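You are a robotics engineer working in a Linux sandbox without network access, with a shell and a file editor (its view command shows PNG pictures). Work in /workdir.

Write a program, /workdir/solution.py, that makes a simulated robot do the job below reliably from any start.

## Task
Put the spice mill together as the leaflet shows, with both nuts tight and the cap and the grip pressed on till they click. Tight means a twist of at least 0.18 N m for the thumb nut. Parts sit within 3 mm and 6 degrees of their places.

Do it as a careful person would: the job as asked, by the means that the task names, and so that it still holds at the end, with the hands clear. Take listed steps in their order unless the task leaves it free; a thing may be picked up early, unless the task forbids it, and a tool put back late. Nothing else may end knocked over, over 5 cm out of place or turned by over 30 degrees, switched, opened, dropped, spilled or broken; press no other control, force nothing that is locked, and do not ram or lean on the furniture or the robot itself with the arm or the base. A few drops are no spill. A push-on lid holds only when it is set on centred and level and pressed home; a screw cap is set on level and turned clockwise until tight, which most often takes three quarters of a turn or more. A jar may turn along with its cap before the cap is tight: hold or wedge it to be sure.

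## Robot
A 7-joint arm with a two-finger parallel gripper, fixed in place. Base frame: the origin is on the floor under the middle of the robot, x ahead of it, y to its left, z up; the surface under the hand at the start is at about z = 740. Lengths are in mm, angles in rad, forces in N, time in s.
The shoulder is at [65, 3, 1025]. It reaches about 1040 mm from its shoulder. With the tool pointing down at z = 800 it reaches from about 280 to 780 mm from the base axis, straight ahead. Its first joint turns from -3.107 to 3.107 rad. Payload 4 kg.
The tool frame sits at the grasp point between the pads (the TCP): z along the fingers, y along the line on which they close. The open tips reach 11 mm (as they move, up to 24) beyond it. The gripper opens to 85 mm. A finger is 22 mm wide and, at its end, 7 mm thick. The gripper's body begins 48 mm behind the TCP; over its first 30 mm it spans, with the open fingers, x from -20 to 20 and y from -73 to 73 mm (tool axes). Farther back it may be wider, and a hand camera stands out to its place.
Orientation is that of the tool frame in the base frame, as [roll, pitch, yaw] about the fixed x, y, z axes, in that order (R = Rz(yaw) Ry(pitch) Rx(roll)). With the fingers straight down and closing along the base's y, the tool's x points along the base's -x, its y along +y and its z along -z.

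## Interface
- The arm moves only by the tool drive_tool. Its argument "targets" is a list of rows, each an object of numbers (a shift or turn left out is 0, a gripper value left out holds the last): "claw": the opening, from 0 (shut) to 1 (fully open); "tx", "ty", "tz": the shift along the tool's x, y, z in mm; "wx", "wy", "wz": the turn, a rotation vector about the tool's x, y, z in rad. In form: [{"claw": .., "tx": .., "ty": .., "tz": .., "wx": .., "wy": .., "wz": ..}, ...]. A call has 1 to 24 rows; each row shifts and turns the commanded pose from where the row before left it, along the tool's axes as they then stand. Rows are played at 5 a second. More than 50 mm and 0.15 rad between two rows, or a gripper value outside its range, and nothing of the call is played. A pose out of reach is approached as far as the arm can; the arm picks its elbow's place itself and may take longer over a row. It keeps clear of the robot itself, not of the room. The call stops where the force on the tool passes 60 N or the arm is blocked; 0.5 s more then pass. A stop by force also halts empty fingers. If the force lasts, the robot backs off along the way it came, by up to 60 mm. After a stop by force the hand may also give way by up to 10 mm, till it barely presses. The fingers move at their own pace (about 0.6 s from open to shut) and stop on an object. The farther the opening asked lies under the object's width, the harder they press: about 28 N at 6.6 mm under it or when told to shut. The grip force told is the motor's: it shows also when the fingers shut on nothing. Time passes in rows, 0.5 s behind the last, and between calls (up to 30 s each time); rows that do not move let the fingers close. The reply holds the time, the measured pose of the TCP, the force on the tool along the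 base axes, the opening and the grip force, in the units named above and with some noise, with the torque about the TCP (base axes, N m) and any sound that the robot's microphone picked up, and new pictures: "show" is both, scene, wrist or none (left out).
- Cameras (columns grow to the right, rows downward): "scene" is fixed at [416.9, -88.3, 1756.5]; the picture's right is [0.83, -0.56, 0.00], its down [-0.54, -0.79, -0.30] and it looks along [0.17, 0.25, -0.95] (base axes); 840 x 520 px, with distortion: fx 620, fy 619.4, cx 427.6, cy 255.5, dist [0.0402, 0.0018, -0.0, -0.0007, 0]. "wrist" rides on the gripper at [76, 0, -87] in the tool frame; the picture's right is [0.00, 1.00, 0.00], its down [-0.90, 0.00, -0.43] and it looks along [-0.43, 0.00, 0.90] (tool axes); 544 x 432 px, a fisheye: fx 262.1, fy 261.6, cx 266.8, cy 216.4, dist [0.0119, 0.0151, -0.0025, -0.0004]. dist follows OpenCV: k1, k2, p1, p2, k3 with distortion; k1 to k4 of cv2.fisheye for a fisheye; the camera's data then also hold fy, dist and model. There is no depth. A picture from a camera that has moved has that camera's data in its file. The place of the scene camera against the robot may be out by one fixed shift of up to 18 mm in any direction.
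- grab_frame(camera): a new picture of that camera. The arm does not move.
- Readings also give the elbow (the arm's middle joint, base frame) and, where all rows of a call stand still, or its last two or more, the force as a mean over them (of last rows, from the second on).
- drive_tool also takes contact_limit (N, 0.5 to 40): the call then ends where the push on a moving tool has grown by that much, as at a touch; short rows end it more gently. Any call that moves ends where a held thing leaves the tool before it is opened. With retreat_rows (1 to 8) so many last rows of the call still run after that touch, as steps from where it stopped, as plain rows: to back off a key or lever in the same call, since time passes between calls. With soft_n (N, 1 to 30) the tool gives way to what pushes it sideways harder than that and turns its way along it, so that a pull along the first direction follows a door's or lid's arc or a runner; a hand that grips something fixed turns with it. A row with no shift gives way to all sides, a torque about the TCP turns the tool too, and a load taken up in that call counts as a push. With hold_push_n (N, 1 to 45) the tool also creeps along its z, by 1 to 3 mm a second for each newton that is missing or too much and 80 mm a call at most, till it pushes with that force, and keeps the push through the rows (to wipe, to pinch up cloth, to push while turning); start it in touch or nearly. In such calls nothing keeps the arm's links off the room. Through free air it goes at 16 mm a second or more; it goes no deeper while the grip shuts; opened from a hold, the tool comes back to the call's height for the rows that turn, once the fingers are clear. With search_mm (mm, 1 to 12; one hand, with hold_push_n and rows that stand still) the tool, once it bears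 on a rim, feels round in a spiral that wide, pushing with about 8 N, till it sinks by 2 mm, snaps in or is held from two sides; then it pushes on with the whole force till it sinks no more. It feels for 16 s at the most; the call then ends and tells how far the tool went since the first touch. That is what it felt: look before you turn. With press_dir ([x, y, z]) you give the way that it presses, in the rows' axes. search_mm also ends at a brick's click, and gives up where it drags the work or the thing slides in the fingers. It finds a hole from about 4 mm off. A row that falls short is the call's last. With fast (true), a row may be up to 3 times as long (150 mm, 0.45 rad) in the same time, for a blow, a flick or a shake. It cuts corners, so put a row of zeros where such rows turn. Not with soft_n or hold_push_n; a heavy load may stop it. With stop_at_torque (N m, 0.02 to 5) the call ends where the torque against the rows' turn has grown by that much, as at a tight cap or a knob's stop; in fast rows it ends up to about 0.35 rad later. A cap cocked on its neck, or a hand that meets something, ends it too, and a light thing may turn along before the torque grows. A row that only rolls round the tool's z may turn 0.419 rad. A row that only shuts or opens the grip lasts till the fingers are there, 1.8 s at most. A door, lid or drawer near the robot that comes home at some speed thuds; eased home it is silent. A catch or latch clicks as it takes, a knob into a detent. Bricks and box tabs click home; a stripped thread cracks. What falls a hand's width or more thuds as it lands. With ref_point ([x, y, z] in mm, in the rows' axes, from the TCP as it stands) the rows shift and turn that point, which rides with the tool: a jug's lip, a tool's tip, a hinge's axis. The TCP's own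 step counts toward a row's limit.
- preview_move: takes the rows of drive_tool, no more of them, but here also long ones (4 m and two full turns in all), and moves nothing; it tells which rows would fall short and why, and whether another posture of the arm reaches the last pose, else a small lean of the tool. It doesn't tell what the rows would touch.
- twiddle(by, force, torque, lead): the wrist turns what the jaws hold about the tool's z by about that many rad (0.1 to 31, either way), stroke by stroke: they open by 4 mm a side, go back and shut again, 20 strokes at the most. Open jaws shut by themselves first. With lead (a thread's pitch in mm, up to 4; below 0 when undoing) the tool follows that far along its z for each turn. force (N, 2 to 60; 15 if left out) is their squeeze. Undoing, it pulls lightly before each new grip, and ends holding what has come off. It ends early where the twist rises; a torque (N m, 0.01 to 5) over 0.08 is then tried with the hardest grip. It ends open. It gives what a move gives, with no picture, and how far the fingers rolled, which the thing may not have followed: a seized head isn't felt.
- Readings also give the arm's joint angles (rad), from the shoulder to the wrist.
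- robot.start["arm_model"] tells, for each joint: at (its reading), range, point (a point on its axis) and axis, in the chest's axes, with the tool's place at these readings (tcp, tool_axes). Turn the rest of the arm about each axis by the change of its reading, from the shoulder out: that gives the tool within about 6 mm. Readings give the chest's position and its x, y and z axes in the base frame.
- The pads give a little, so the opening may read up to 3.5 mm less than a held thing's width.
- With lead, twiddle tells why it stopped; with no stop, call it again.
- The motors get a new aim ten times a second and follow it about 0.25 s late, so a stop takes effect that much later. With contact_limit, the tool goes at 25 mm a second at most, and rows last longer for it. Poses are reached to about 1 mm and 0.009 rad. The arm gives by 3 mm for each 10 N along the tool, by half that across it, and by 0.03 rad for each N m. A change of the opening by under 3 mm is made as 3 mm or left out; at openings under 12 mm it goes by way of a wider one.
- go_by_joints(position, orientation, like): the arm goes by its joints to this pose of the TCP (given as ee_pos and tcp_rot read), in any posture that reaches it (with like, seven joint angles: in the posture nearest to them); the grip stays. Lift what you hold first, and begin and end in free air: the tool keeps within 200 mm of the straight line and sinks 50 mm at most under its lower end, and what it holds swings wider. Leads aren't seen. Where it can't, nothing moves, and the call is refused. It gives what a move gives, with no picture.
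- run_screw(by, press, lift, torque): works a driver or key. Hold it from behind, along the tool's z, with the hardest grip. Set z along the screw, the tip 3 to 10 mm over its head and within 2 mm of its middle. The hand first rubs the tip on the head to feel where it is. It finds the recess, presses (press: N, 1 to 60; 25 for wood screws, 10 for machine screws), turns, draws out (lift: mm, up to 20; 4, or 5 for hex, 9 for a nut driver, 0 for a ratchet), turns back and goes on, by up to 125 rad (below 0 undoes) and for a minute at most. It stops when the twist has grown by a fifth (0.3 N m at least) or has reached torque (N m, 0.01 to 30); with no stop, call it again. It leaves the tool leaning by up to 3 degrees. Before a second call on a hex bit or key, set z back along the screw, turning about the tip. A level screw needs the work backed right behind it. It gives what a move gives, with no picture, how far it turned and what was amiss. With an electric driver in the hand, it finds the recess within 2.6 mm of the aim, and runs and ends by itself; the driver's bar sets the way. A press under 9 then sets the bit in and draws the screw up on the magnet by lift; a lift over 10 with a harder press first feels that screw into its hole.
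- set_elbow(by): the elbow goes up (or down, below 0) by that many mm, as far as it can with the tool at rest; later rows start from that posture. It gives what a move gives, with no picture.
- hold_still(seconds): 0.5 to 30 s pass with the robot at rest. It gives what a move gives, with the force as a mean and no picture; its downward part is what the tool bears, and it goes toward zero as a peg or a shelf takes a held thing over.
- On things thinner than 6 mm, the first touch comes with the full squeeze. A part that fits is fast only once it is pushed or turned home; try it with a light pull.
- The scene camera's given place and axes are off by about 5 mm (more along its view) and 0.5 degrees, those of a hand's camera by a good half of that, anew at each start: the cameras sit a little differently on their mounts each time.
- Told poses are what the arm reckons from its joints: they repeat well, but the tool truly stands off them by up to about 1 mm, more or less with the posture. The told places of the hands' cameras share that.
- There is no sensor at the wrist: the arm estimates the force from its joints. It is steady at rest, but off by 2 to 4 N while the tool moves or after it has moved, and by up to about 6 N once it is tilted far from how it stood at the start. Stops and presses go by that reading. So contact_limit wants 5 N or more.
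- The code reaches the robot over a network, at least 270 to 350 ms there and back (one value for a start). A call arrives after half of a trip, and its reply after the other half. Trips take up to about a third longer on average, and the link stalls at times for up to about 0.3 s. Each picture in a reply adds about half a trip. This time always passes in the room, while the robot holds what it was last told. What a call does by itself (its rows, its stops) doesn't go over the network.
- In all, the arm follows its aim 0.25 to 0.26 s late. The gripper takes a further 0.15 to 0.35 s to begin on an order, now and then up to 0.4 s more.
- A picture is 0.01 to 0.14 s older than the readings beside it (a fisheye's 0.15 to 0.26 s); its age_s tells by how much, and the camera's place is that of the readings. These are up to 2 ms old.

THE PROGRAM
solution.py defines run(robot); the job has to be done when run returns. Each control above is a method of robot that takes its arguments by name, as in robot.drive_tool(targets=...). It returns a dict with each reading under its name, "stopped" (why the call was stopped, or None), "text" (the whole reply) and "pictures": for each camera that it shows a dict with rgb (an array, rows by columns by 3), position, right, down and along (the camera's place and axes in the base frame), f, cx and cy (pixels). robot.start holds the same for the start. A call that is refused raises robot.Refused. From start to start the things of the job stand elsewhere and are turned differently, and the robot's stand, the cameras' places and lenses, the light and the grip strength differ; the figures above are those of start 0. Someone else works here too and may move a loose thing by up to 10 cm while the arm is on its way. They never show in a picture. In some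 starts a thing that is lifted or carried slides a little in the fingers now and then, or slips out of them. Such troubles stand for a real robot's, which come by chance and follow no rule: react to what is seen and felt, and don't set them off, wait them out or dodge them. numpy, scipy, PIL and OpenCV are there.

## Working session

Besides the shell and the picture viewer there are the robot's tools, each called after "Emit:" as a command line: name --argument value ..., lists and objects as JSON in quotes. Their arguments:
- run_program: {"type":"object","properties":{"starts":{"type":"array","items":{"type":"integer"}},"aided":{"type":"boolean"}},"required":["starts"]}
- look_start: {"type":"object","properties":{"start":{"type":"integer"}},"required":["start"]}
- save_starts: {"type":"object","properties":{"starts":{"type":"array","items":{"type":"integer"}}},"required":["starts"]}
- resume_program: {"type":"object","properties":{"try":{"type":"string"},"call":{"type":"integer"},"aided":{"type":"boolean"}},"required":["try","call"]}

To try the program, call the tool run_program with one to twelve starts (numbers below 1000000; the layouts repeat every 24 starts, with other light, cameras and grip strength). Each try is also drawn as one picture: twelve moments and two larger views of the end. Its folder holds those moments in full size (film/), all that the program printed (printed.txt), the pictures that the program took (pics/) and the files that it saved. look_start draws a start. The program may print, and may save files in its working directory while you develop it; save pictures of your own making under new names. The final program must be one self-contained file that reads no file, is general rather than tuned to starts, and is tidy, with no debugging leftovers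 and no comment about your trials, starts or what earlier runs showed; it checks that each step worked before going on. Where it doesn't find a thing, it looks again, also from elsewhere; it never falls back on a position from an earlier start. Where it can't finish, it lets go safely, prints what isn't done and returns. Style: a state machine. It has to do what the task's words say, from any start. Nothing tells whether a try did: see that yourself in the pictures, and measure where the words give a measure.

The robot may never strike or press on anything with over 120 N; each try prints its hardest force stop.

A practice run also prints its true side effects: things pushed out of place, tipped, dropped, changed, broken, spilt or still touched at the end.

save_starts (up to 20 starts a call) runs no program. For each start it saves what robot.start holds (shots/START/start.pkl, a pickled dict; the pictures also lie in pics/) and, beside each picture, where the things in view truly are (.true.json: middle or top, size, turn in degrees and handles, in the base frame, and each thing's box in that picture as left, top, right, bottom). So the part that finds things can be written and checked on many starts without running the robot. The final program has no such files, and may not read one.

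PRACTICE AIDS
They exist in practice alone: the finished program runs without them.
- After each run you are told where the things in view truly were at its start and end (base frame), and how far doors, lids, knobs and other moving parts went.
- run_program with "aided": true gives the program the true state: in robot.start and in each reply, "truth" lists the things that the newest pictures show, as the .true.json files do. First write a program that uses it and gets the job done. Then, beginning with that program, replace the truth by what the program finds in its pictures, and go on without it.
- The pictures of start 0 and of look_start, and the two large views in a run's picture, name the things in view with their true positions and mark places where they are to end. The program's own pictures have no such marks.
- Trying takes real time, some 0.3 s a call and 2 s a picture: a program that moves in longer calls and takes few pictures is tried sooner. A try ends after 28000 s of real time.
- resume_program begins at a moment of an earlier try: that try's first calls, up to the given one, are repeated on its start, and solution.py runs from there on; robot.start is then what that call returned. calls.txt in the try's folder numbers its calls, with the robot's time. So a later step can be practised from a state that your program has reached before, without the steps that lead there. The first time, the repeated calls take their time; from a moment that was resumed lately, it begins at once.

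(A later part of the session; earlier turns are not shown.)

Emit:
run_program --starts '[290,291,292,293,294,295,296,297]'

```text
start 290: the program ran to its end; ended at 1151 s after 277 calls; force stops 0; side effects: none; picture: runs/040_start290/film.png
truly, at the start (base frame, mm): spice mill body middle [663.0, 36.0, 792.0], turned -91.0 degrees; spice catcher middle [655.0, 320.0, 762.0], turned -93.0 degrees; mill deck middle [750.0, 275.0, 756.0], turned -93.0 degrees; grinding ring middle [565.0, 223.0, 755.0], turned -93.0 degrees; grinding spindle middle [650.0, 210.0, 805.0], turned -93.0 degrees; brass hopper middle [744.0, -220.0, 767.0], turned -90.0 degrees; hopper cover middle [654.0, -160.0, 750.0], turned -90.0 degrees; red collar middle [654.0, -240.0, 750.0], turned -90.0 degrees; crank arm middle [493.0, -295.0, 751.0], turned -96.0 degrees; thumb nut middle [571.0, 363.0, 752.0], turned -93.0 degrees; thumb nut middle [569.0, 301.0, 752.0], turned -93.0 degrees; spindle cap middle [654.0, -300.0, 753.0], turned -90.0 degrees; crank grip middle [575.0, -192.0, 759.0], turned 73.0 degrees; blue mill tray middle [652.0, -220.0, 746.0], turned -90.0 degrees
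truly, at the end (base frame, mm): spice mill body middle [556.0, 31.0, 792.0], turned -86.0 degrees; spice catcher middle [543.0, 31.0, 771.0], turned -86.0 degrees; mill deck middle [557.0, 31.0, 821.0], turned -86.0 degrees; grinding ring middle [557.0, 32.0, 822.0], turned 159.0 degrees; brass hopper middle [556.0, 30.0, 854.0], turned -86.0 degrees; hopper cover middle [556.0, 31.0, 881.0], turned -53.0 degrees; red collar middle [556.0, 30.0, 892.0], turned -63.0 degrees; crank arm middle [559.0, -8.0, 905.0], turned -86.0 degrees; thumb nut middle [551.0, 99.0, 843.0], turned 174.0 degrees; thumb nut middle [560.0, -36.0, 843.0], turned -165.0 degrees; spindle cap middle [556.0, 29.0, 915.0], turned -37.0 degrees; crank grip middle [562.0, -46.0, 919.0], turned -137.0 degrees; blue mill tray middle [652.0, -220.0, 746.0], turned -90.0 degrees; teal mill tray middle [658.0, 279.0, 749.0], turned -93.0 degrees
grinding ring: the fingers did not close on it
hopper: it is not clearly where it was
The mill is put together.

start 291: the program ran to its end; ended at 1061 s after 245 calls; force stops 0; side effects: none; picture: runs/040_start291/film.png
truly, at the start (base frame, mm): spice mill body middle [594.0, 14.0, 792.0], turned -13.0 degrees; spice catcher middle [660.0, 342.0, 762.0], turned -88.0 degrees; mill deck middle [758.0, 305.0, 756.0], turned -88.0 degrees; grinding ring middle [578.0, 240.0, 755.0], turned -88.0 degrees; grinding spindle middle [663.0, 232.0, 805.0], turned -88.0 degrees; brass hopper middle [748.0, -216.0, 767.0], turned -90.0 degrees; hopper cover middle [659.0, -156.0, 750.0], turned -90.0 degrees; red collar middle [658.0, -236.0, 750.0], turned -90.0 degrees; crank arm middle [567.0, -174.0, 756.0], turned -90.0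 degrees; thumb nut middle [573.0, 380.0, 752.0], turned -88.0 degrees; thumb nut middle [575.0, 318.0, 752.0], turned -88.0 degrees; spindle cap middle [658.0, -296.0, 753.0], turned -90.0 degrees; crank grip middle [493.0, -216.0, 753.0], turned 60.0 degrees; teal mill tray middle [666.0, 303.0, 749.0], turned -88.0 degrees
truly, at the end (base frame, mm): spice mill body middle [560.0, 44.0, 792.0], turned -86.0 degrees; spice catcher middle [548.0, 43.0, 771.0], turned -86.0 degrees; mill deck middle [560.0, 45.0, 821.0], turned -86.0 degrees; grinding ring middle [560.0, 44.0, 822.0], turned -113.0 degrees; brass hopper middle [559.0, 44.0, 854.0], turned -86.0 degrees; hopper cover middle [560.0, 44.0, 881.0], turned -51.0 degrees; red collar middle [560.0, 44.0, 891.0], turned -63.0 degrees; crank arm middle [563.0, 6.0, 905.0], turned -85.0 degrees; thumb nut middle [565.0, -24.0, 843.0], turned 159.0 degrees; thumb nut middle [555.0, 112.0, 843.0], turned -127.0 degrees; spindle cap middle [560.0, 43.0, 915.0], turned -29.0 degrees; crank grip middle [566.0, -32.0, 920.0], turned 39.0 degrees; blue mill tray middle [656.0, -216.0, 746.0], turned -90.0 degrees; teal mill tray middle [666.0, 302.0, 749.0], turned -88.0 degrees
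The mill is put together.

start 292: the program ran to its end; ended at 1041 s after 251 calls; force stops 0; side effects: none; picture: runs/040_start292/film.png
truly, at the start (base frame, mm): spice mill body middle [602.0, -21.0, 792.0], turned -74.0 degrees; spice catcher middle [664.0, 297.0, 762.0], turned -96.0 degrees; mill deck middle [756.0, 248.0, 756.0], turned -96.0 degrees; grinding ring middle [569.0, 206.0, 755.0], turned -96.0 degrees; grinding spindle middle [653.0, 188.0, 805.0], turned -96.0 degrees; brass hopper middle [760.0, -278.0, 767.0], turned -86.0 degrees; hopper cover middle [666.0, -225.0, 750.0], turned -86.0 degrees; red collar middle [672.0, -305.0, 750.0], turned -86.0 degrees; crank arm middle [495.0, -368.0, 751.0], turned 91.0 degrees; thumb nut middle [583.0, 346.0, 752.0], turned -96.0 degrees; thumb nut middle [577.0, 284.0, 752.0], turned -96.0 degrees; spindle cap middle [676.0, -364.0, 753.0], turned -86.0 degrees; crank grip middle [591.0, -375.0, 758.0], turned 101.0 degrees; teal mill tray middle [665.0, 257.0, 749.0], turned -96.0 degrees
truly, at the end (base frame, mm): spice mill body middle [566.0, -15.0, 792.0], turned -92.0 degrees; spice catcher middle [553.0, -14.0, 771.0], turned -92.0 degrees; mill deck middle [567.0, -15.0, 821.0], turned -92.0 degrees; grinding ring middle [567.0, -15.0, 822.0], turned -122.0 degrees; brass hopper middle [567.0, -14.0, 854.0], turned -92.0 degrees; hopper cover middle [567.0, -14.0, 881.0], turned -46.0 degrees; red collar middle [567.0, -15.0, 891.0], turned -67.0 degrees; crank arm middle [566.0, -52.0, 905.0], turned -93.0 degrees; thumb nut middle [568.0, 53.0, 843.0], turned 166.0 degrees; thumb nut middle [564.0, -83.0, 843.0], turned 180.0 degrees; spindle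 cap middle [567.0, -15.0, 915.0], turned -42.0 degrees; crank grip middle [564.0, -91.0, 920.0], turned -156.0 degrees; teal mill tray middle [665.0, 257.0, 749.0], turned -96.0 degrees; blue mill tray middle [668.0, -285.0, 746.0], turned -86.0 degrees
The mill is put together.

start 293: the program ran to its end; ended at 1087 s after 257 calls; force stops 0; side effects: none; picture: runs/040_start293/film.png
truly, at the start (base frame, mm): spice mill body middle [612.0, -139.0, 792.0], turned -153.0 degrees; spice catcher middle [661.0, 185.0, 762.0], turned -95.0 degrees; mill deck middle [753.0, 138.0, 756.0], turned -95.0 degrees; grinding ring middle [567.0, 93.0, 755.0], turned -95.0 degrees; grinding spindle middle [651.0, 76.0, 805.0], turned -95.0 degrees; brass hopper middle [744.0, -370.0, 767.0], turned -90.0 degrees; hopper cover middle [654.0, -310.0, 750.0], turned -90.0 degrees; red collar middle [654.0, -390.0, 750.0], turned -90.0 degrees; crank arm middle [562.0, -329.0, 756.0], turned -90.0 degrees; thumb nut middle [579.0, 232.0, 752.0], turned -95.0 degrees; thumb nut middle [574.0, 170.0, 752.0], turned -95.0 degrees; spindle cap middle [654.0, -450.0, 753.0], turned -90.0 degrees; crank grip middle [623.0, -456.0, 758.0], turned 54.0 degrees
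truly, at the end (base frame, mm): spice mill body middle [543.0, -110.0, 792.0], turned -103.0 degrees; spice catcher middle [531.0, -107.0, 771.0], turned -103.0 degrees; mill deck middle [544.0, -110.0, 821.0], turned -103.0 degrees; grinding ring middle [544.0, -110.0, 822.0], turned -136.0 degrees; brass hopper middle [543.0, -110.0, 854.0], turned -103.0 degrees; hopper cover middle [543.0, -110.0, 881.0], turned -71.0 degrees; red collar middle [544.0, -110.0, 891.0], turned -66.0 degrees; crank arm middle [536.0, -147.0, 905.0], turned -103.0 degrees; thumb nut middle [528.0, -176.0, 843.0], turned 135.0 degrees; thumb nut middle [558.0, -44.0, 843.0], turned -156.0 degrees; spindle cap middle [544.0, -111.0, 915.0], turned -123.0 degrees; crank grip middle [527.0, -185.0, 920.0], turned 83.0 degrees; teal mill tray middle [662.0, 145.0, 749.0], turned -95.0 degrees; blue mill tray middle [652.0, -370.0, 746.0], turned -90.0 degrees
spice catcher: it is not clearly where it was
spice catcher: it does not go in
The mill is put together.

start 294: the program ran to its end; ended at 1136 s after 263 calls; force stops 0; side effects: none; picture: runs/040_start294/film.png
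truly, at the start (base frame, mm): spice mill body middle [644.0, -65.0, 792.0], turned 2.0 degrees; spice catcher middle [659.0, 296.0, 762.0], turned -95.0 degrees; mill deck middle [752.0, 248.0, 756.0], turned -95.0 degrees; grinding ring middle [565.0, 204.0, 755.0], turned -95.0 degrees; grinding spindle middle [649.0, 187.0, 805.0], turned -95.0 degrees; brass hopper middle [744.0, -270.0, 767.0], turned -90.0 degrees; hopper cover middle [654.0, -210.0, 750.0], turned -90.0 degrees; red collar middle [654.0, -290.0, 750.0], turned -90.0 degrees; crank arm middle [524.0, -431.0, 751.0], turned -139.0 degrees; thumb nut middle [577.0, 343.0, 752.0], turned -95.0 degrees; thumb nut middle [572.0, 281.0, 752.0], turned -95.0 degrees; spindle cap middle [654.0, -350.0, 753.0], turned -90.0 degrees; crank grip middle [614.0, -419.0, 753.0], turned -65.0 degrees; blue mill tray middle [652.0, -270.0, 746.0], turned -90.0 degrees
truly, at the end (base frame, mm): spice mill body middle [558.0, -5.0, 792.0], turned -90.0 degrees; spice catcher middle [546.0, -5.0, 771.0], turned -90.0 degrees; mill deck middle [558.0, -4.0, 821.0], turned -90.0 degrees; grinding ring middle [558.0, -5.0, 822.0], turned -118.0 degrees; brass hopper middle [558.0, -5.0, 854.0], turned -90.0 degrees; hopper cover middle [559.0, -5.0, 881.0], turned -55.0 degrees; red collar middle [559.0, -5.0, 891.0], turned -67.0 degrees; crank arm middle [558.0, -43.0, 905.0], turned -91.0 degrees; thumb nut middle [557.0, -73.0, 843.0], turned 151.0 degrees; thumb nut middle [558.0, 63.0, 843.0], turned -145.0 degrees; spindle cap middle [558.0, -5.0, 915.0], turned -33.0 degrees; crank grip middle [558.0, -81.0, 920.0], turned -100.0 degrees; teal mill tray middle [660.0, 256.0, 749.0], turned -95.0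 degrees; blue mill tray middle [652.0, -270.0, 746.0], turned -90.0 degrees
first thumb nut: stopped in row 1: the held thing left the tool; the commanded pose is now the measured one
The mill is put together.

start 295: the program ran to its end; ended at 1111 s after 257 calls; force stops 0; side effects: none; picture: runs/040_start295/film.png
truly, at the start (base frame, mm): spice mill body middle [684.0, -18.0, 792.0], turned 164.0 degrees; spice catcher middle [668.0, 259.0, 762.0], turned -92.0 degrees; mill deck middle [762.0, 215.0, 756.0], turned -92.0 degrees; grinding ring middle [578.0, 162.0, 755.0], turned -92.0 degrees; grinding spindle middle [662.0, 149.0, 805.0], turned -92.0 degrees; brass hopper middle [744.0, -270.0, 767.0], turned -90.0 degrees; hopper cover middle [654.0, -210.0, 750.0], turned -90.0 degrees; red collar middle [654.0, -290.0, 750.0], turned -90.0 degrees; crank arm middle [572.0, -277.0, 756.0], turned -73.0 degrees; thumb nut middle [584.0, 302.0, 752.0], turned -92.0 degrees; thumb nut middle [581.0, 240.0, 752.0], turned -92.0 degrees; spindle cap middle [654.0, -350.0, 753.0], turned -90.0 degrees; crank grip middle [483.0, -322.0, 753.0], turned 141.0 degrees
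truly, at the end (base frame, mm): spice mill body middle [562.0, -21.0, 792.0], turned -93.0 degrees; spice catcher middle [550.0, -21.0, 771.0], turned -93.0 degrees; mill deck middle [563.0, -21.0, 821.0], turned -92.0 degrees; grinding ring middle [563.0, -21.0, 822.0], turned -116.0 degrees; brass hopper middle [563.0, -20.0, 854.0], turned -93.0 degrees; hopper cover middle [563.0, -20.0, 881.0], turned -52.0 degrees; red collar middle [564.0, -20.0, 891.0], turned -64.0 degrees; crank arm middle [562.0, -58.0, 906.0], turned -93.0 degrees; thumb nut middle [559.0, -89.0, 843.0], turned 161.0 degrees; thumb nut middle [565.0, 47.0, 843.0], turned -148.0 degrees; spindle cap middle [564.0, -20.0, 915.0], turned -39.0 degrees; crank grip middle [560.0, -96.0, 920.0], turned -74.0 degrees; teal mill tray middle [670.0, 219.0, 749.0], turned -92.0 degrees; blue mill tray middle [652.0, -270.0, 746.0], turned -90.0 degrees
crank arm: stopped in row 3: the held thing left the tool; the commanded pose is now the measured one
The mill is put together.

start 296: the program ran to its end; ended at 1094 s after 259 calls; force stops 0; side effects: none; picture: runs/040_start296/film.png
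truly, at the start (base frame, mm): spice mill body middle [607.0, 89.0, 792.0], turned 9.0 degrees; spice catcher middle [669.0, 387.0, 762.0], turned -94.0 degrees; mill deck middle [763.0, 341.0, 756.0], turned -94.0 degrees; grinding ring middle [577.0, 293.0, 755.0], turned -94.0 degrees; grinding spindle middle [661.0, 278.0, 805.0], turned -94.0 degrees; brass hopper middle [762.0, -166.0, 767.0], turned -86.0 degrees; hopper cover middle [668.0, -112.0, 750.0], turned -86.0 degrees; red collar middle [673.0, -192.0, 750.0], turned -86.0 degrees; crank arm middle [591.0, -157.0, 756.0], turned -56.0 degrees; thumb nut middle [587.0, 433.0, 752.0], turned -94.0 degrees; thumb nut middle [582.0, 371.0, 752.0], turned -94.0 degrees; spindle cap middle [677.0, -252.0, 753.0], turned -86.0 degrees; crank grip middle [485.0, -98.0, 753.0], turned 114.0 degrees
truly, at the end (base frame, mm): spice mill body middle [556.0, 88.0, 792.0], turned -80.0 degrees; spice catcher middle [544.0, 85.0, 771.0], turned -80.0 degrees; mill deck middle [557.0, 87.0, 821.0], turned -80.0 degrees; grinding ring middle [557.0, 88.0, 822.0], turned -122.0 degrees; brass hopper middle [556.0, 88.0, 854.0], turned -81.0 degrees; hopper cover middle [557.0, 88.0, 881.0], turned -41.0 degrees; red collar middle [556.0, 88.0, 891.0], turned -50.0 degrees; crank arm middle [563.0, 51.0, 906.0], turned -81.0 degrees; thumb nut middle [568.0, 21.0, 843.0], turned 173.0 degrees; thumb nut middle [545.0, 155.0, 843.0], turned -179.0 degrees; spindle cap middle [557.0, 88.0, 915.0], turned -29.0 degrees; crank grip middle [569.0, 13.0, 920.0], turned 5.0 degrees; blue mill tray middle [670.0, -172.0, 746.0], turned -86.0 degrees; teal mill tray middle [671.0, 347.0, 749.0], turned -94.0 degrees
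hopper: it is not clearly where it was
first thumb nut: it is not home
The mill is put together.

start 297: the program ran to its end; ended at 1032 s after 248 calls; force stops 0; side effects: none; picture: runs/040_start297/film.png
truly, at the start (base frame, mm): spice mill body middle [574.0, -469.0, 792.0], turned -150.0 degrees; spice catcher middle [770.0, -245.0, 762.0], turned -135.0 degrees; mill deck middle [810.0, -341.0, 756.0], turned -135.0 degrees; grinding ring middle [639.0, -255.0, 755.0], turned -135.0 degrees; grinding spindle middle [692.0, -322.0, 805.0], turned -135.0 degrees; brass hopper middle [441.0, -682.0, 767.0], turned -135.0 degrees; hopper cover middle [420.0, -576.0, 750.0], turned -135.0 degrees; red collar middle [363.0, -632.0, 750.0], turned -135.0 degrees; crank arm middle [322.0, -560.0, 756.0], turned -146.0 degrees; thumb nut middle [737.0, -156.0, 752.0], turned -135.0 degrees; thumb nut middle [694.0, -200.0, 752.0], turned -135.0 degrees; spindle cap middle [321.0, -675.0, 753.0], turned -135.0 degrees; crank grip middle [255.0, -516.0, 753.0], turned -10.0 degrees; tea towel middle [-6.0, -701.0, 764.0], its own corners [[64.0, -793.0, 741.0], [30.0, -695.0, 741.0], [-122.0, -650.0, 741.0], [-13.0, -635.0, 741.0]], 19% lying open; blue mill tray middle [376.0, -617.0, 746.0], turned -135.0 degrees
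truly, at the end (base frame, mm): spice mill body middle [442.0, -318.0, 792.0], turned -129.0 degrees; spice catcher middle [432.0, -310.0, 771.0], turned -129.0 degrees; mill deck middle [442.0, -319.0, 821.0], turned -129.0 degrees; grinding ring middle [442.0, -319.0, 822.0], turned -155.0 degrees; brass hopper middle [441.0, -319.0, 854.0], turned -129.0 degrees; hopper cover middle [442.0, -319.0, 881.0], turned -95.0 degrees; red collar middle [442.0, -320.0, 891.0], turned -106.0 degrees; crank arm middle [418.0, -350.0, 905.0], turned -129.0 degrees; thumb nut middle [399.0, -371.0, 843.0], turned 137.0 degrees; thumb nut middle [484.0, -265.0, 843.0], turned 147.0 degrees; spindle cap middle [441.0, -320.0, 915.0], turned -77.0 degrees; crank grip middle [394.0, -380.0, 919.0], turned -21.0 degrees; blue mill tray middle [376.0, -617.0, 746.0], turned -135.0 degrees; teal mill tray middle [745.0, -276.0, 749.0], turned -135.0 degrees
The mill is put together.
```

View /workdir/runs/040_start294/film.png

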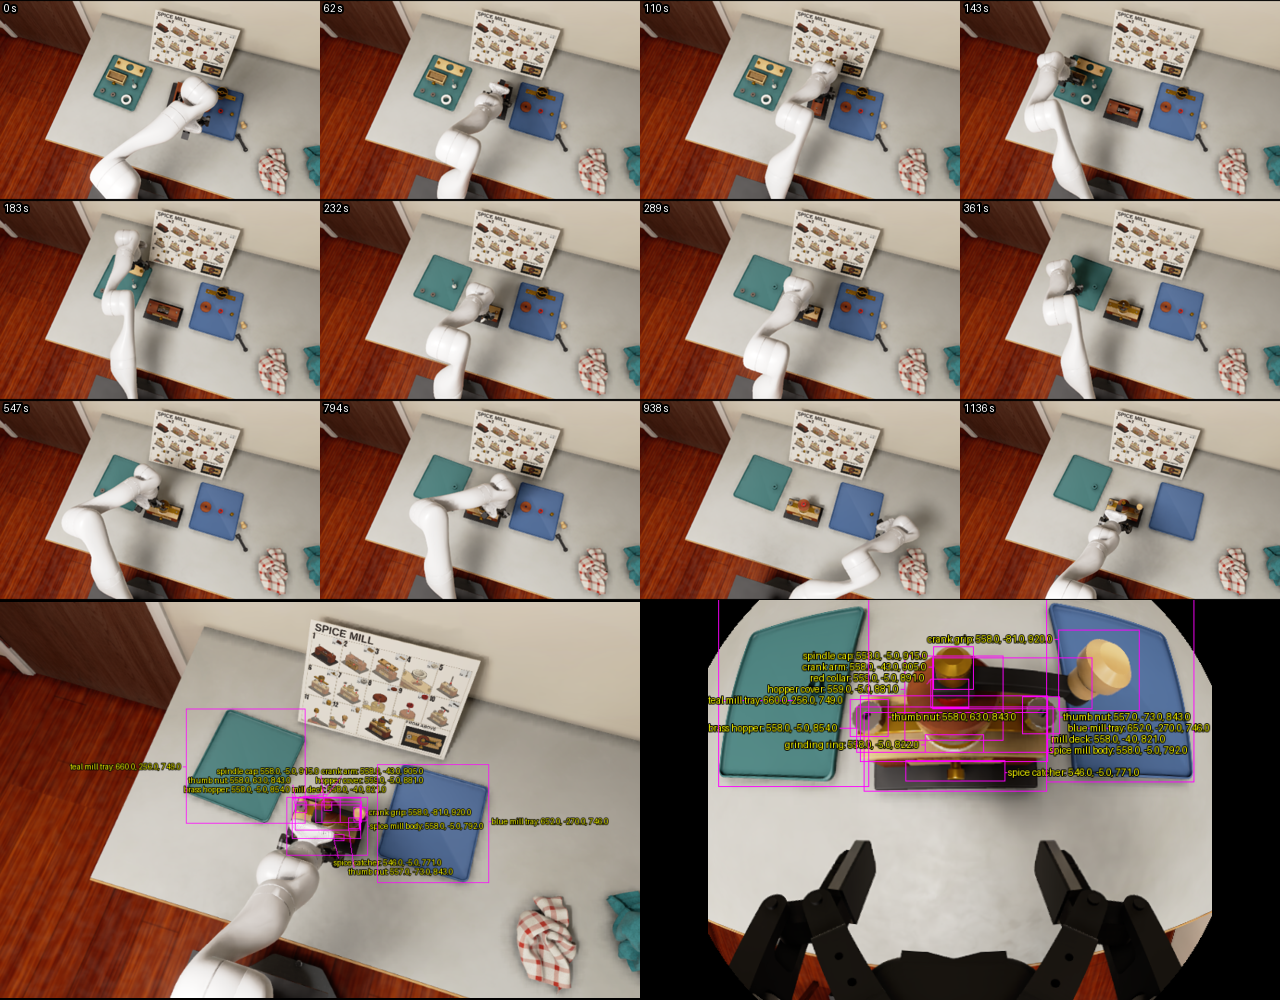

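Emit:
run_program --starts '[298,299,300,301,302,303,304,305]'

```text
start 298: the program ran to its end; ended at 1084 s after 252 calls; force stops 0; side effects: none; picture: runs/041_start298/film.png
truly, at the start (base frame, mm): spice mill body middle [681.0, -11.0, 792.0], turned -31.0 degrees; spice catcher middle [651.0, 280.0, 762.0], turned -83.0 degrees; mill deck middle [752.0, 253.0, 756.0], turned -83.0 degrees; grinding ring middle [579.0, 170.0, 755.0], turned -83.0 degrees; grinding spindle middle [665.0, 171.0, 805.0], turned -83.0 degrees; brass hopper middle [744.0, -270.0, 767.0], turned -90.0 degrees; hopper cover middle [654.0, -210.0, 750.0], turned -90.0 degrees; red collar middle [654.0, -290.0, 750.0], turned -90.0 degrees; crank arm middle [562.0, -229.0, 756.0], turned -90.0 degrees; thumb nut middle [561.0, 309.0, 752.0], turned -83.0 degrees; thumb nut middle [569.0, 247.0, 752.0], turned -83.0 degrees; spindle cap middle [654.0, -350.0, 753.0], turned -90.0 degrees; crank grip middle [580.0, -455.0, 753.0], turned -31.0 degrees; teal mill tray middle [661.0, 241.0, 749.0], turned -83.0 degrees
truly, at the end (base frame, mm): spice mill body middle [556.0, -14.0, 792.0], turned -92.0 degrees; spice catcher middle [544.0, -13.0, 771.0], turned -92.0 degrees; mill deck middle [556.0, -14.0, 821.0], turned -92.0 degrees; grinding ring middle [556.0, -14.0, 822.0], turned 116.0 degrees; brass hopper middle [557.0, -14.0, 854.0], turned -92.0 degrees; hopper cover middle [557.0, -14.0, 881.0], turned -56.0 degrees; red collar middle [557.0, -15.0, 891.0], turned -64.0 degrees; crank arm middle [556.0, -53.0, 905.0], turned -91.0 degrees; thumb nut middle [554.0, -82.0, 843.0], turned 166.0 degrees; thumb nut middle [558.0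, 54.0, 843.0], turned -153.0 degrees; spindle cap middle [557.0, -16.0, 915.0], turned -34.0 degrees; crank grip middle [555.0, -92.0, 919.0], turned 61.0 degrees; teal mill tray middle [661.0, 241.0, 749.0], turned -83.0 degrees; blue mill tray middle [652.0, -270.0, 746.0], turned -90.0 degrees
grinding ring: the fingers did not close on it
The mill is put together.

start 299: the program ran to its end; ended at 975 s after 277 calls; force stops 0; side effects: none; picture: runs/041_start299/film.png
truly, at the start (base frame, mm): spice mill body middle [608.0, -87.0, 792.0], turned -166.0 degrees; spice catcher middle [640.0, 205.0, 762.0], turned -82.0 degrees; mill deck middle [741.0, 179.0, 756.0], turned -82.0 degrees; grinding ring middle [570.0, 93.0, 755.0], turned -82.0 degrees; grinding spindle middle [655.0, 96.0, 805.0], turned -82.0 degrees; brass hopper middle [744.0, -370.0, 767.0], turned -90.0 degrees; hopper cover middle [654.0, -310.0, 750.0], turned -90.0 degrees; red collar middle [654.0, -390.0, 750.0], turned -90.0 degrees; crank arm middle [606.0, -557.0, 751.0], turned -120.0 degrees; thumb nut middle [550.0, 232.0, 752.0], turned -82.0 degrees; thumb nut middle [559.0, 171.0, 752.0], turned -82.0 degrees; spindle cap middle [654.0, -450.0, 753.0], turned -90.0 degrees; crank grip middle [540.0, -419.0, 759.0], turned 2.0 degrees; blue mill tray middle [652.0, -370.0, 746.0], turned -90.0 degrees; teal mill tray middle [650.0, 166.0, 749.0], turned -82.0 degrees
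truly, at the end (base frame, mm): spice mill body middle [549.0, -109.0, 792.0], turned -98.0 degrees; spice catcher middle [537.0, -106.0, 771.0], turned -98.0 degrees; mill deck middle [388.0, -285.0, 751.0], turned -128.0 degrees; grinding ring middle [570.0, 93.0, 755.0], turned -82.0 degrees; grinding spindle middle [655.0, 96.0, 805.0], turned -82.0 degrees; brass hopper middle [744.0, -370.0, 767.0], turned -90.0 degrees; hopper cover middle [654.0, -310.0, 750.0], turned -90.0 degrees; red collar middle [654.0, -390.0, 750.0], turned -90.0 degrees; crank arm middle [606.0, -557.0, 751.0], turned -120.0 degrees; thumb nut middle [550.0, 232.0, 752.0], turned -82.0 degrees; thumb nut middle [559.0, 171.0, 752.0], turned -82.0 degrees; spindle cap middle [654.0, -450.0, 753.0], turned -90.0 degrees; crank grip middle [540.0, -419.0, 759.0], turned 2.0 degrees; blue mill tray middle [652.0, -370.0, 746.0], turned -90.0 degrees
deck: stopped in row 9: the held thing left the tool; the commanded pose is now the measured one
deck: it is not home
deck: it has slipped out of the fingers
deck: it does not go in
deck: it does not go in
deck: it does not go in
deck: it does not go in
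deck: it does not go in
deck: it does not go in
deck: it does not go in
deck: stopped in row 3: the held thing left the tool; the commanded pose is now the measured one
deck: it does not go in
deck: it does not go in
Not done: deck, grinding ring, spindle, hopper, first thumb nut, second thumb nut, hopper cover, red collar, crank arm, spindle cap, crank grip

start 300: the program ran to its end; ended at 1161 s after 273 calls; force stops 0; side effects: none; picture: runs/041_start300/film.png
truly, at the start (base frame, mm): spice mill body middle [670.0, 32.0, 792.0], turned -30.0 degrees; spice catcher middle [668.0, 326.0, 762.0], turned -91.0 degrees; mill deck middle [764.0, 285.0, 756.0], turned -91.0 degrees; grinding ring middle [581.0, 227.0, 755.0], turned -91.0 degrees; grinding spindle middle [666.0, 216.0, 805.0], turned -91.0 degrees; brass hopper middle [744.0, -220.0, 767.0], turned -90.0 degrees; hopper cover middle [654.0, -160.0, 750.0], turned -90.0 degrees; red collar middle [654.0, -240.0, 750.0], turned -90.0 degrees; crank arm middle [600.0, -405.0, 751.0], turned -143.0 degrees; thumb nut middle [583.0, 367.0, 752.0], turned -91.0 degrees; thumb nut middle [582.0, 305.0, 752.0], turned -91.0 degrees; spindle cap middle [654.0, -300.0, 753.0], turned -90.0 degrees; crank grip middle [497.0, -242.0, 753.0], turned 73.0 degrees; teal mill tray middle [672.0, 286.0, 749.0], turned -91.0 degrees
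truly, at the end (base frame, mm): spice mill body middle [562.0, 38.0, 792.0], turned -85.0 degrees; spice catcher middle [549.0, 37.0, 771.0], turned -85.0 degrees; mill deck middle [563.0, 39.0, 821.0], turned -85.0 degrees; grinding ring middle [563.0, 39.0, 822.0], turned -100.0 degrees; brass hopper middle [563.0, 38.0, 854.0], turned -86.0 degrees; hopper cover middle [563.0, 38.0, 881.0], turned -44.0 degrees; red collar middle [563.0, 38.0, 891.0], turned -66.0 degrees; crank arm middle [567.0, 1.0, 906.0], turned -83.0 degrees; thumb nut middle [568.0, -30.0, 843.0], turned 176.0 degrees; thumb nut middle [557.0, 106.0, 843.0], turned -170.0 degrees; spindle cap middle [563.0, 38.0, 915.0], turned -15.0 degrees; crank grip middle [572.0, -38.0, 920.0], turned 136.0 degrees; blue mill tray middle [652.0, -220.0, 746.0], turned -90.0 degrees; teal mill tray middle [672.0, 287.0, 749.0], turned -91.0 degrees
hopper: it is not clearly where it was
crank grip: the arm has come to a limit
The mill is put together.

start 301: the program ran to its end; ended at 1111 s after 267 calls; force stops 0; side effects: none; picture: runs/041_start301/film.png
truly, at the start (base frame, mm): spice mill body middle [711.0, 75.0, 792.0], turned 127.0 degrees; spice catcher middle [661.0, 374.0, 762.0], turned -94.0 degrees; mill deck middle [754.0, 327.0, 756.0], turned -94.0 degrees; grinding ring middle [568.0, 281.0, 755.0], turned -94.0 degrees; grinding spindle middle [652.0, 264.0, 805.0], turned -94.0 degrees; brass hopper middle [744.0, -170.0, 767.0], turned -90.0 degrees; hopper cover middle [654.0, -110.0, 750.0], turned -90.0 degrees; red collar middle [654.0, -190.0, 750.0], turned -90.0 degrees; crank arm middle [584.0, -147.0, 756.0], turned 103.0 degrees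; thumb nut middle [578.0, 420.0, 752.0], turned -94.0 degrees; thumb nut middle [574.0, 358.0, 752.0], turned -94.0 degrees; spindle cap middle [654.0, -250.0, 753.0], turned -90.0 degrees; crank grip middle [581.0, -356.0, 753.0], turned -57.0 degrees; blue mill tray middle [652.0, -170.0, 746.0], turned -90.0 degrees; tea towel middle [442.0, -499.0, 764.0], its own corners [[556.0, -515.0, 741.0], [462.0, -470.0, 741.0], [323.0, -545.0, 741.0], [390.0, -458.0, 741.0]], 19% lying open
truly, at the end (base frame, mm): spice mill body middle [556.0, 94.0, 792.0], turned -80.0 degrees; spice catcher middle [542.0, 91.0, 771.0], turned -80.0 degrees; mill deck middle [556.0, 93.0, 821.0], turned -80.0 degrees; grinding ring middle [557.0, 93.0, 822.0], turned -118.0 degrees; brass hopper middle [557.0, 94.0, 854.0], turned -80.0 degrees; hopper cover middle [557.0, 94.0, 881.0], turned -38.0 degrees; red collar middle [557.0, 93.0, 891.0], turned -61.0 degrees; crank arm middle [564.0, 56.0, 906.0], turned -80.0 degrees; thumb nut middle [568.0, 27.0, 843.0], turned 179.0 degrees; thumb nut middle [544.0, 160.0, 843.0], turned -163.0 degrees; spindle cap middle [557.0, 93.0, 915.0], turned -18.0 degrees; crank grip middle [571.0, 18.0, 920.0], turned 73.0 degrees; blue mill tray middle [652.0, -170.0, 746.0], turned -90.0 degrees; teal mill tray middle [662.0, 334.0, 749.0], turned -94.0 degrees
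second thumb nut: stopped in row 9: the held thing left the tool; the commanded pose is now the measured one
The mill is put together.

start 302: the program ran to its end; ended at 1018 s after 242 calls; force stops 0; side effects: none; picture: runs/041_start302/film.png
truly, at the start (base frame, mm): spice mill body middle [706.0, 28.0, 792.0], turned -28.0 degrees; spice catcher middle [664.0, 338.0, 762.0], turned -94.0 degrees; mill deck middle [757.0, 291.0, 756.0], turned -94.0 degrees; grinding ring middle [572.0, 244.0, 755.0], turned -94.0 degrees; grinding spindle middle [656.0, 228.0, 805.0], turned -94.0 degrees; brass hopper middle [752.0, -216.0, 767.0], turned -90.0 degrees; hopper cover middle [662.0, -156.0, 750.0], turned -90.0 degrees; red collar middle [661.0, -236.0, 750.0], turned -90.0 degrees; crank arm middle [570.0, -174.0, 756.0], turned -90.0 degrees; thumb nut middle [581.0, 383.0, 752.0], turned -94.0 degrees; thumb nut middle [577.0, 321.0, 752.0], turned -94.0 degrees; spindle cap middle [661.0, -296.0, 753.0], turned -90.0 degrees; crank grip middle [560.0, -435.0, 753.0], turned 106.0 degrees; blue mill tray middle [660.0, -216.0, 746.0], turned -90.0 degrees
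truly, at the end (base frame, mm): spice mill body middle [563.0, 42.0, 792.0], turned -85.0 degrees; spice catcher middle [548.0, 40.0, 771.0], turned -85.0 degrees; mill deck middle [563.0, 41.0, 821.0], turned -85.0 degrees; grinding ring middle [563.0, 41.0, 822.0], turned -113.0 degrees; brass hopper middle [563.0, 42.0, 854.0], turned -85.0 degrees; hopper cover middle [563.0, 42.0, 881.0], turned -45.0 degrees; red collar middle [563.0, 42.0, 892.0], turned -55.0 degrees; crank arm middle [567.0, 4.0, 905.0], turned -84.0 degrees; thumb nut middle [569.0, -26.0, 843.0], turned 159.0 degrees; thumb nut middle [556.0, 110.0, 843.0], turned -140.0 degrees; spindle cap middle [563.0, 41.0, 915.0], turned -24.0 degrees; crank grip middle [572.0, -34.0, 920.0], turned -20.0 degrees; blue mill tray middle [660.0, -216.0, 746.0], turned -90.0 degrees; teal mill tray middle [665.0, 298.0, 749.0], turned -94.0 degrees
The mill is put together.

start 303: the program ran to its end; ended at 1011 s after 244 calls; force stops 0; side effects: none; picture: runs/041_start303/film.png
truly, at the start (base frame, mm): spice mill body middle [506.0, 503.0, 792.0], turned -136.0 degrees; spice catcher middle [301.0, 679.0, 762.0], turned -42.0 degrees; mill deck middle [395.0, 724.0, 756.0], turned -42.0 degrees; grinding ring middle [319.0, 548.0, 755.0], turned -42.0 degrees; grinding spindle middle [383.0, 605.0, 805.0], turned -42.0 degrees; brass hopper middle [753.0, 378.0, 767.0], turned -39.0 degrees; hopper cover middle [650.0, 345.0, 750.0], turned -39.0 degrees; red collar middle [712.0, 295.0, 750.0], turned -39.0 degrees; crank arm middle [607.0, 261.0, 756.0], turned -39.0 degrees; thumb nut middle [214.0, 642.0, 752.0], turned -42.0 degrees; thumb nut middle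 [260.0, 601.0, 752.0], turned -42.0 degrees; spindle cap middle [759.0, 257.0, 753.0], turned -39.0 degrees; crank grip middle [699.0, 155.0, 759.0], turned -160.0 degrees; teal mill tray middle [334.0, 656.0, 749.0], turned -42.0 degrees
truly, at the end (base frame, mm): spice mill body middle [403.0, 366.0, 792.0], turned -43.0 degrees; spice catcher middle [393.0, 356.0, 771.0], turned -43.0 degrees; mill deck middle [403.0, 366.0, 821.0], turned -43.0 degrees; grinding ring middle [403.0, 367.0, 822.0], turned -70.0 degrees; brass hopper middle [403.0, 366.0, 854.0], turned -43.0 degrees; hopper cover middle [404.0, 366.0, 881.0], turned -7.0 degrees; red collar middle [404.0, 366.0, 891.0], turned -22.0 degrees; crank arm middle [431.0, 341.0, 906.0], turned -43.0 degrees; thumb nut middle [452.0, 319.0, 843.0], turned -165.0 degrees; thumb nut middle [353.0, 412.0, 843.0], turned -101.0 degrees; spindle cap middle [404.0, 366.0, 915.0], turned 4.0 degrees; crank grip middle [459.0, 314.0, 920.0], turned 103.0 degrees; blue mill tray middle [695.0, 306.0, 746.0], turned -39.0 degrees; teal mill tray middle [334.0, 655.0, 749.0], turned -42.0 degrees
The mill is put together.

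start 304: the program ran to its end; ended at 1081 s after 262 calls; force stops 0; side effects: none; picture: runs/041_start304/film.png
truly, at the start (base frame, mm): spice mill body middle [655.0, -89.0, 792.0], turned -90.0 degrees; spice catcher middle [667.0, 222.0, 762.0], turned -94.0 degrees; mill deck middle [761.0, 176.0, 756.0], turned -94.0 degrees; grinding ring middle [575.0, 128.0, 755.0], turned -94.0 degrees; grinding spindle middle [660.0, 113.0, 805.0], turned -94.0 degrees; brass hopper middle [744.0, -320.0, 767.0], turned -90.0 degrees; hopper cover middle [654.0, -260.0, 750.0], turned -90.0 degrees; red collar middle [654.0, -340.0, 750.0], turned -90.0 degrees; crank arm middle [495.0, -322.0, 751.0], turned 76.0 degrees; thumb nut middle [584.0, 268.0, 752.0], turned -94.0 degrees; thumb nut middle [580.0, 206.0, 752.0], turned -94.0 degrees; spindle cap middle [654.0, -400.0, 753.0], turned -90.0 degrees; crank grip middle [641.0, -486.0, 753.0], turned 78.0 degrees; teal mill tray middle [669.0, 182.0, 749.0], turned -94.0 degrees
truly, at the end (base frame, mm): spice mill body middle [560.0, -65.0, 792.0], turned -97.0 degrees; spice catcher middle [548.0, -63.0, 771.0], turned -97.0 degrees; mill deck middle [560.0, -66.0, 821.0], turned -97.0 degrees; grinding ring middle [560.0, -65.0, 822.0], turned -132.0 degrees; brass hopper middle [560.0, -64.0, 854.0], turned -96.0 degrees; hopper cover middle [561.0, -64.0, 881.0], turned -51.0 degrees; red collar middle [561.0, -64.0, 891.0], turned -75.0 degrees; crank arm middle [557.0, -102.0, 906.0], turned -96.0 degrees; thumb nut middle [552.0, -133.0, 843.0], turned 157.0 degrees; thumb nut middle [568.0, 2.0, 843.0], turned -154.0 degrees; spindle cap middle [561.0, -65.0,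 915.0], turned -36.0 degrees; crank grip middle [553.0, -140.0, 920.0], turned -90.0 degrees; teal mill tray middle [669.0, 182.0, 749.0], turned -94.0 degrees; blue mill tray middle [652.0, -320.0, 746.0], turned -90.0 degrees
The mill is put together.

start 305: the program ran to its end; ended at 1049 s after 247 calls; force stops 0; side effects: none; picture: runs/041_start305/film.png
truly, at the start (base frame, mm): spice mill body middle [633.0, 71.0, 792.0], turned -47.0 degrees; spice catcher middle [657.0, 384.0, 762.0], turned -90.0 degrees; mill deck middle [754.0, 345.0, 756.0], turned -90.0 degrees; grinding ring middle [572.0, 283.0, 755.0], turned -90.0 degrees; grinding spindle middle [657.0, 274.0, 805.0], turned -90.0 degrees; brass hopper middle [757.0, -190.0, 767.0], turned -85.0 degrees; hopper cover middle [663.0, -138.0, 750.0], turned -85.0 degrees; red collar middle [669.0, -217.0, 750.0], turned -85.0 degrees; crank arm middle [562.0, -237.0, 756.0], turned -89.0 degrees; thumb nut middle [571.0, 423.0, 752.0], turned -90.0 degrees; thumb nut middle [572.0, 361.0, 752.0], turned -90.0 degrees; spindle cap middle [674.0, -277.0, 753.0], turned -85.0 degrees; crank grip middle [491.0, -243.0, 753.0], turned -89.0 degrees; blue mill tray middle [666.0, -198.0, 746.0], turned -85.0 degrees; teal mill tray middle [662.0, 344.0, 749.0], turned -90.0 degrees
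truly, at the end (base frame, mm): spice mill body middle [548.0, 72.0, 792.0], turned -82.0 degrees; spice catcher middle [536.0, 70.0, 771.0], turned -82.0 degrees; mill deck middle [548.0, 72.0, 821.0], turned -82.0 degrees; grinding ring middle [549.0, 72.0, 822.0], turned -110.0 degrees; brass hopper middle [549.0, 72.0, 854.0], turned -82.0 degrees; hopper cover middle [549.0, 72.0, 881.0], turned -40.0 degrees; red collar middle [549.0, 72.0, 892.0], turned -61.0 degrees; crank arm middle [555.0, 34.0, 905.0], turned -81.0 degrees; thumb nut middle [558.0, 5.0, 843.0], turned -176.0 degrees; thumb nut middle [539.0, 139.0, 843.0], turned -137.0 degrees; spindle cap middle [549.0, 71.0, 915.0], turned -30.0 degrees; crank grip middle [561.0, -4.0, 920.0], turned -25.0 degrees; blue mill tray middle [666.0, -198.0, 746.0], turned -85.0 degrees; teal mill tray middle [662.0, 344.0, 749.0], turned -90.0 degrees
The mill is put together.
```

View /workdir/runs/041_start299/film.png

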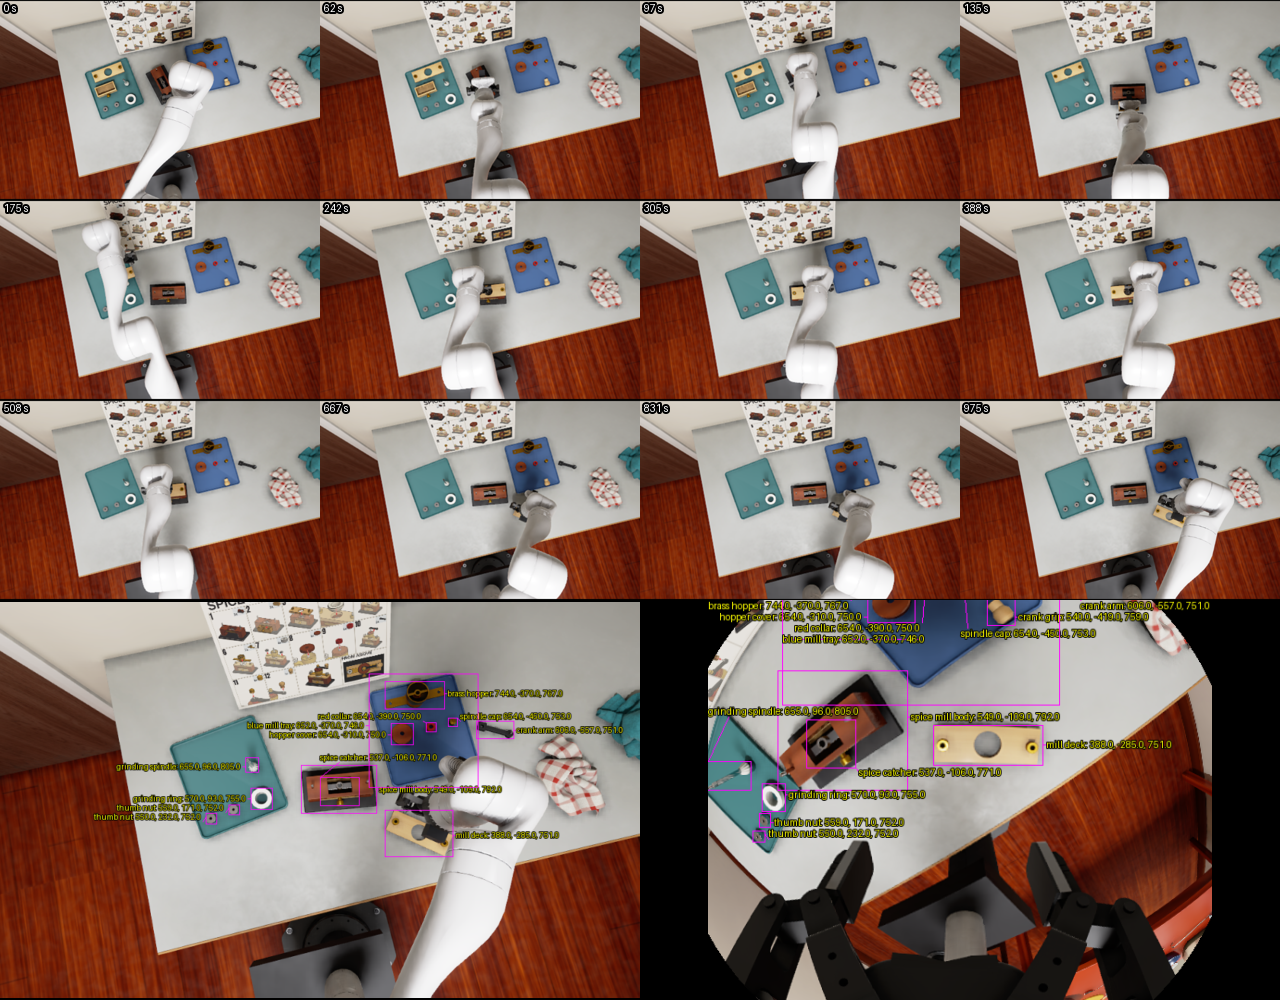

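```bash
cd /workdir; mkdir -p keep; cp solution.py keep/solution_041.py; for f in geo0 parts sight arm bench job; do cp dev/$f.py dev/${f}_g.txt; done; cut -c1-150 runs/041_start299/calls.txt | sed -n 40,130p; ls runs/041_start299/pics | head -100 | tr '\n' ' '
```

```text
40 164.1 s drive_tool
41 166.2 s drive_tool
42 167.7 s drive_tool
43 170.7 s drive_tool
44 171.9 s drive_tool
45 173.6 s drive_tool
46 175.4 s drive_tool
47 178.1 s drive_tool
48 184.8 s drive_tool
49 189.3 s drive_tool
50 193.3 s drive_tool
51 205.8 s drive_tool
52 208.3 s drive_tool
53 209.9 s drive_tool
54 212.8 s drive_tool
55 214.3 s drive_tool
56 219.9 s drive_tool
57 223.9 s drive_tool
58 225.2 s drive_tool
59 226.4 s drive_tool
60 229.0 s drive_tool
61 230.8 s drive_tool
62 241.5 s drive_tool
63 243.3 s drive_tool
64 245.0 s drive_tool
65 252.3 s drive_tool
66 254.1 s drive_tool
67 256.0 s drive_tool
68 257.8 s drive_tool
69 265.7 s drive_tool
70 267.6 s drive_tool
71 269.1 s drive_tool
72 271.1 s drive_tool
73 274.8 s drive_tool
74 276.8 s drive_tool
75 280.7 s drive_tool
76 284.7 s drive_tool
77 288.7 s drive_tool
78 298.7 s drive_tool
79 301.2 s drive_tool
80 302.8 s drive_tool
81 304.8 s drive_tool
82 307.4 s drive_tool
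83 309.6 s drive_tool
84 311.0 s drive_tool
85 312.9 s drive_tool
86 314.7 s drive_tool
87 317.2 s drive_tool
88 330.4 s drive_tool
89 334.4 s drive_tool
90 338.5 s drive_tool
91 348.6 s drive_tool
92 351.2 s drive_tool
93 352.8 s drive_tool
94 354.8 s drive_tool
95 357.6 s drive_tool
96 359.9 s drive_tool
97 364.7 s drive_tool
98 366.0 s drive_tool
99 367.2 s drive_tool
100 369.2 s drive_tool
101 370.9 s drive_tool
102 388.3 s drive_tool
103 389.9 s drive_tool
104 391.7 s drive_tool
105 392.9 s drive_tool
106 394.4 s drive_tool
107 399.3 s drive_tool
108 401.4 s drive_tool
109 404.9 s drive_tool
110 406.3 s drive_tool
111 408.2 s drive_tool
112 412.4 s drive_tool
113 416.5 s drive_tool
114 420.5 s drive_tool
115 430.3 s drive_tool
116 432.8 s drive_tool
117 434.4 s drive_tool
118 436.4 s drive_tool
119 437.8 s drive_tool
120 442.4 s drive_tool
121 447.3 s drive_tool
122 448.5 s drive_tool
123 449.8 s drive_tool
124 451.8 s drive_tool
125 453.5 s drive_tool
126 471.0 s drive_tool
127 472.7 s drive_tool
128 474.4 s drive_tool
129 475.7 s drive_tool
130 477.1 s drive_tool
000_scene.json 000_scene.png 000_wrist.json 000_wrist.png 003_wrist.json 003_wrist.png 004_wrist.json 004_wrist.png 006_wrist.json 006_wrist.png 007_wrist.json 007_wrist.png 009_wrist.json 009_wrist.png 010_wrist.json 010_wrist.png 012_wrist.json 012_wrist.png 013_wrist.json 013_wrist.png 015_wrist.json 015_wrist.png 016_wrist.json 016_wrist.png 025_wrist.json 025_wrist.png 031_wrist.json 031_wrist.png 032_wrist.json 032_wrist.png 042_wrist.json 042_wrist.png 050_wrist.json 050_wrist.png 051_wrist.json 051_wrist.png 064_wrist.json 064_wrist.png 065_wrist.json 065_wrist.png 067_wrist.json 067_wrist.png 068_wrist.json 068_wrist.png 075_wrist.json 075_wrist.png 094_wrist.json 094_wrist.png 098_wrist.json 098_wrist.png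 099_wrist.json 099_wrist.png 100_wrist.json 100_wrist.png 108_wrist.json 108_wrist.png 112_wrist.json 112_wrist.png 113_wrist.json 113_wrist.png 115_wrist.json 115_wrist.png 116_wrist.json 116_wrist.png 123_wrist.json 123_wrist.png 136_wrist.json 136_wrist.png 140_wrist.json 140_wrist.png 141_wrist.json 141_wrist.png 143_wrist.json 143_wrist.png 144_wrist.json 144_wrist.png 151_wrist.json 151_wrist.png 163_wrist.json 163_wrist.png 175_wrist.json 175_wrist.png 179_wrist.json 179_wrist.png 180_wrist.json 180_wrist.png 181_wrist.json 181_wrist.png 183_wrist.json 183_wrist.png 189_wrist.json 189_wrist.png 201_wrist.json 201_wrist.png 214_wrist.json 214_wrist.png 218_wrist.json 218_wrist.png 219_wrist.json 219_wrist.png 
```

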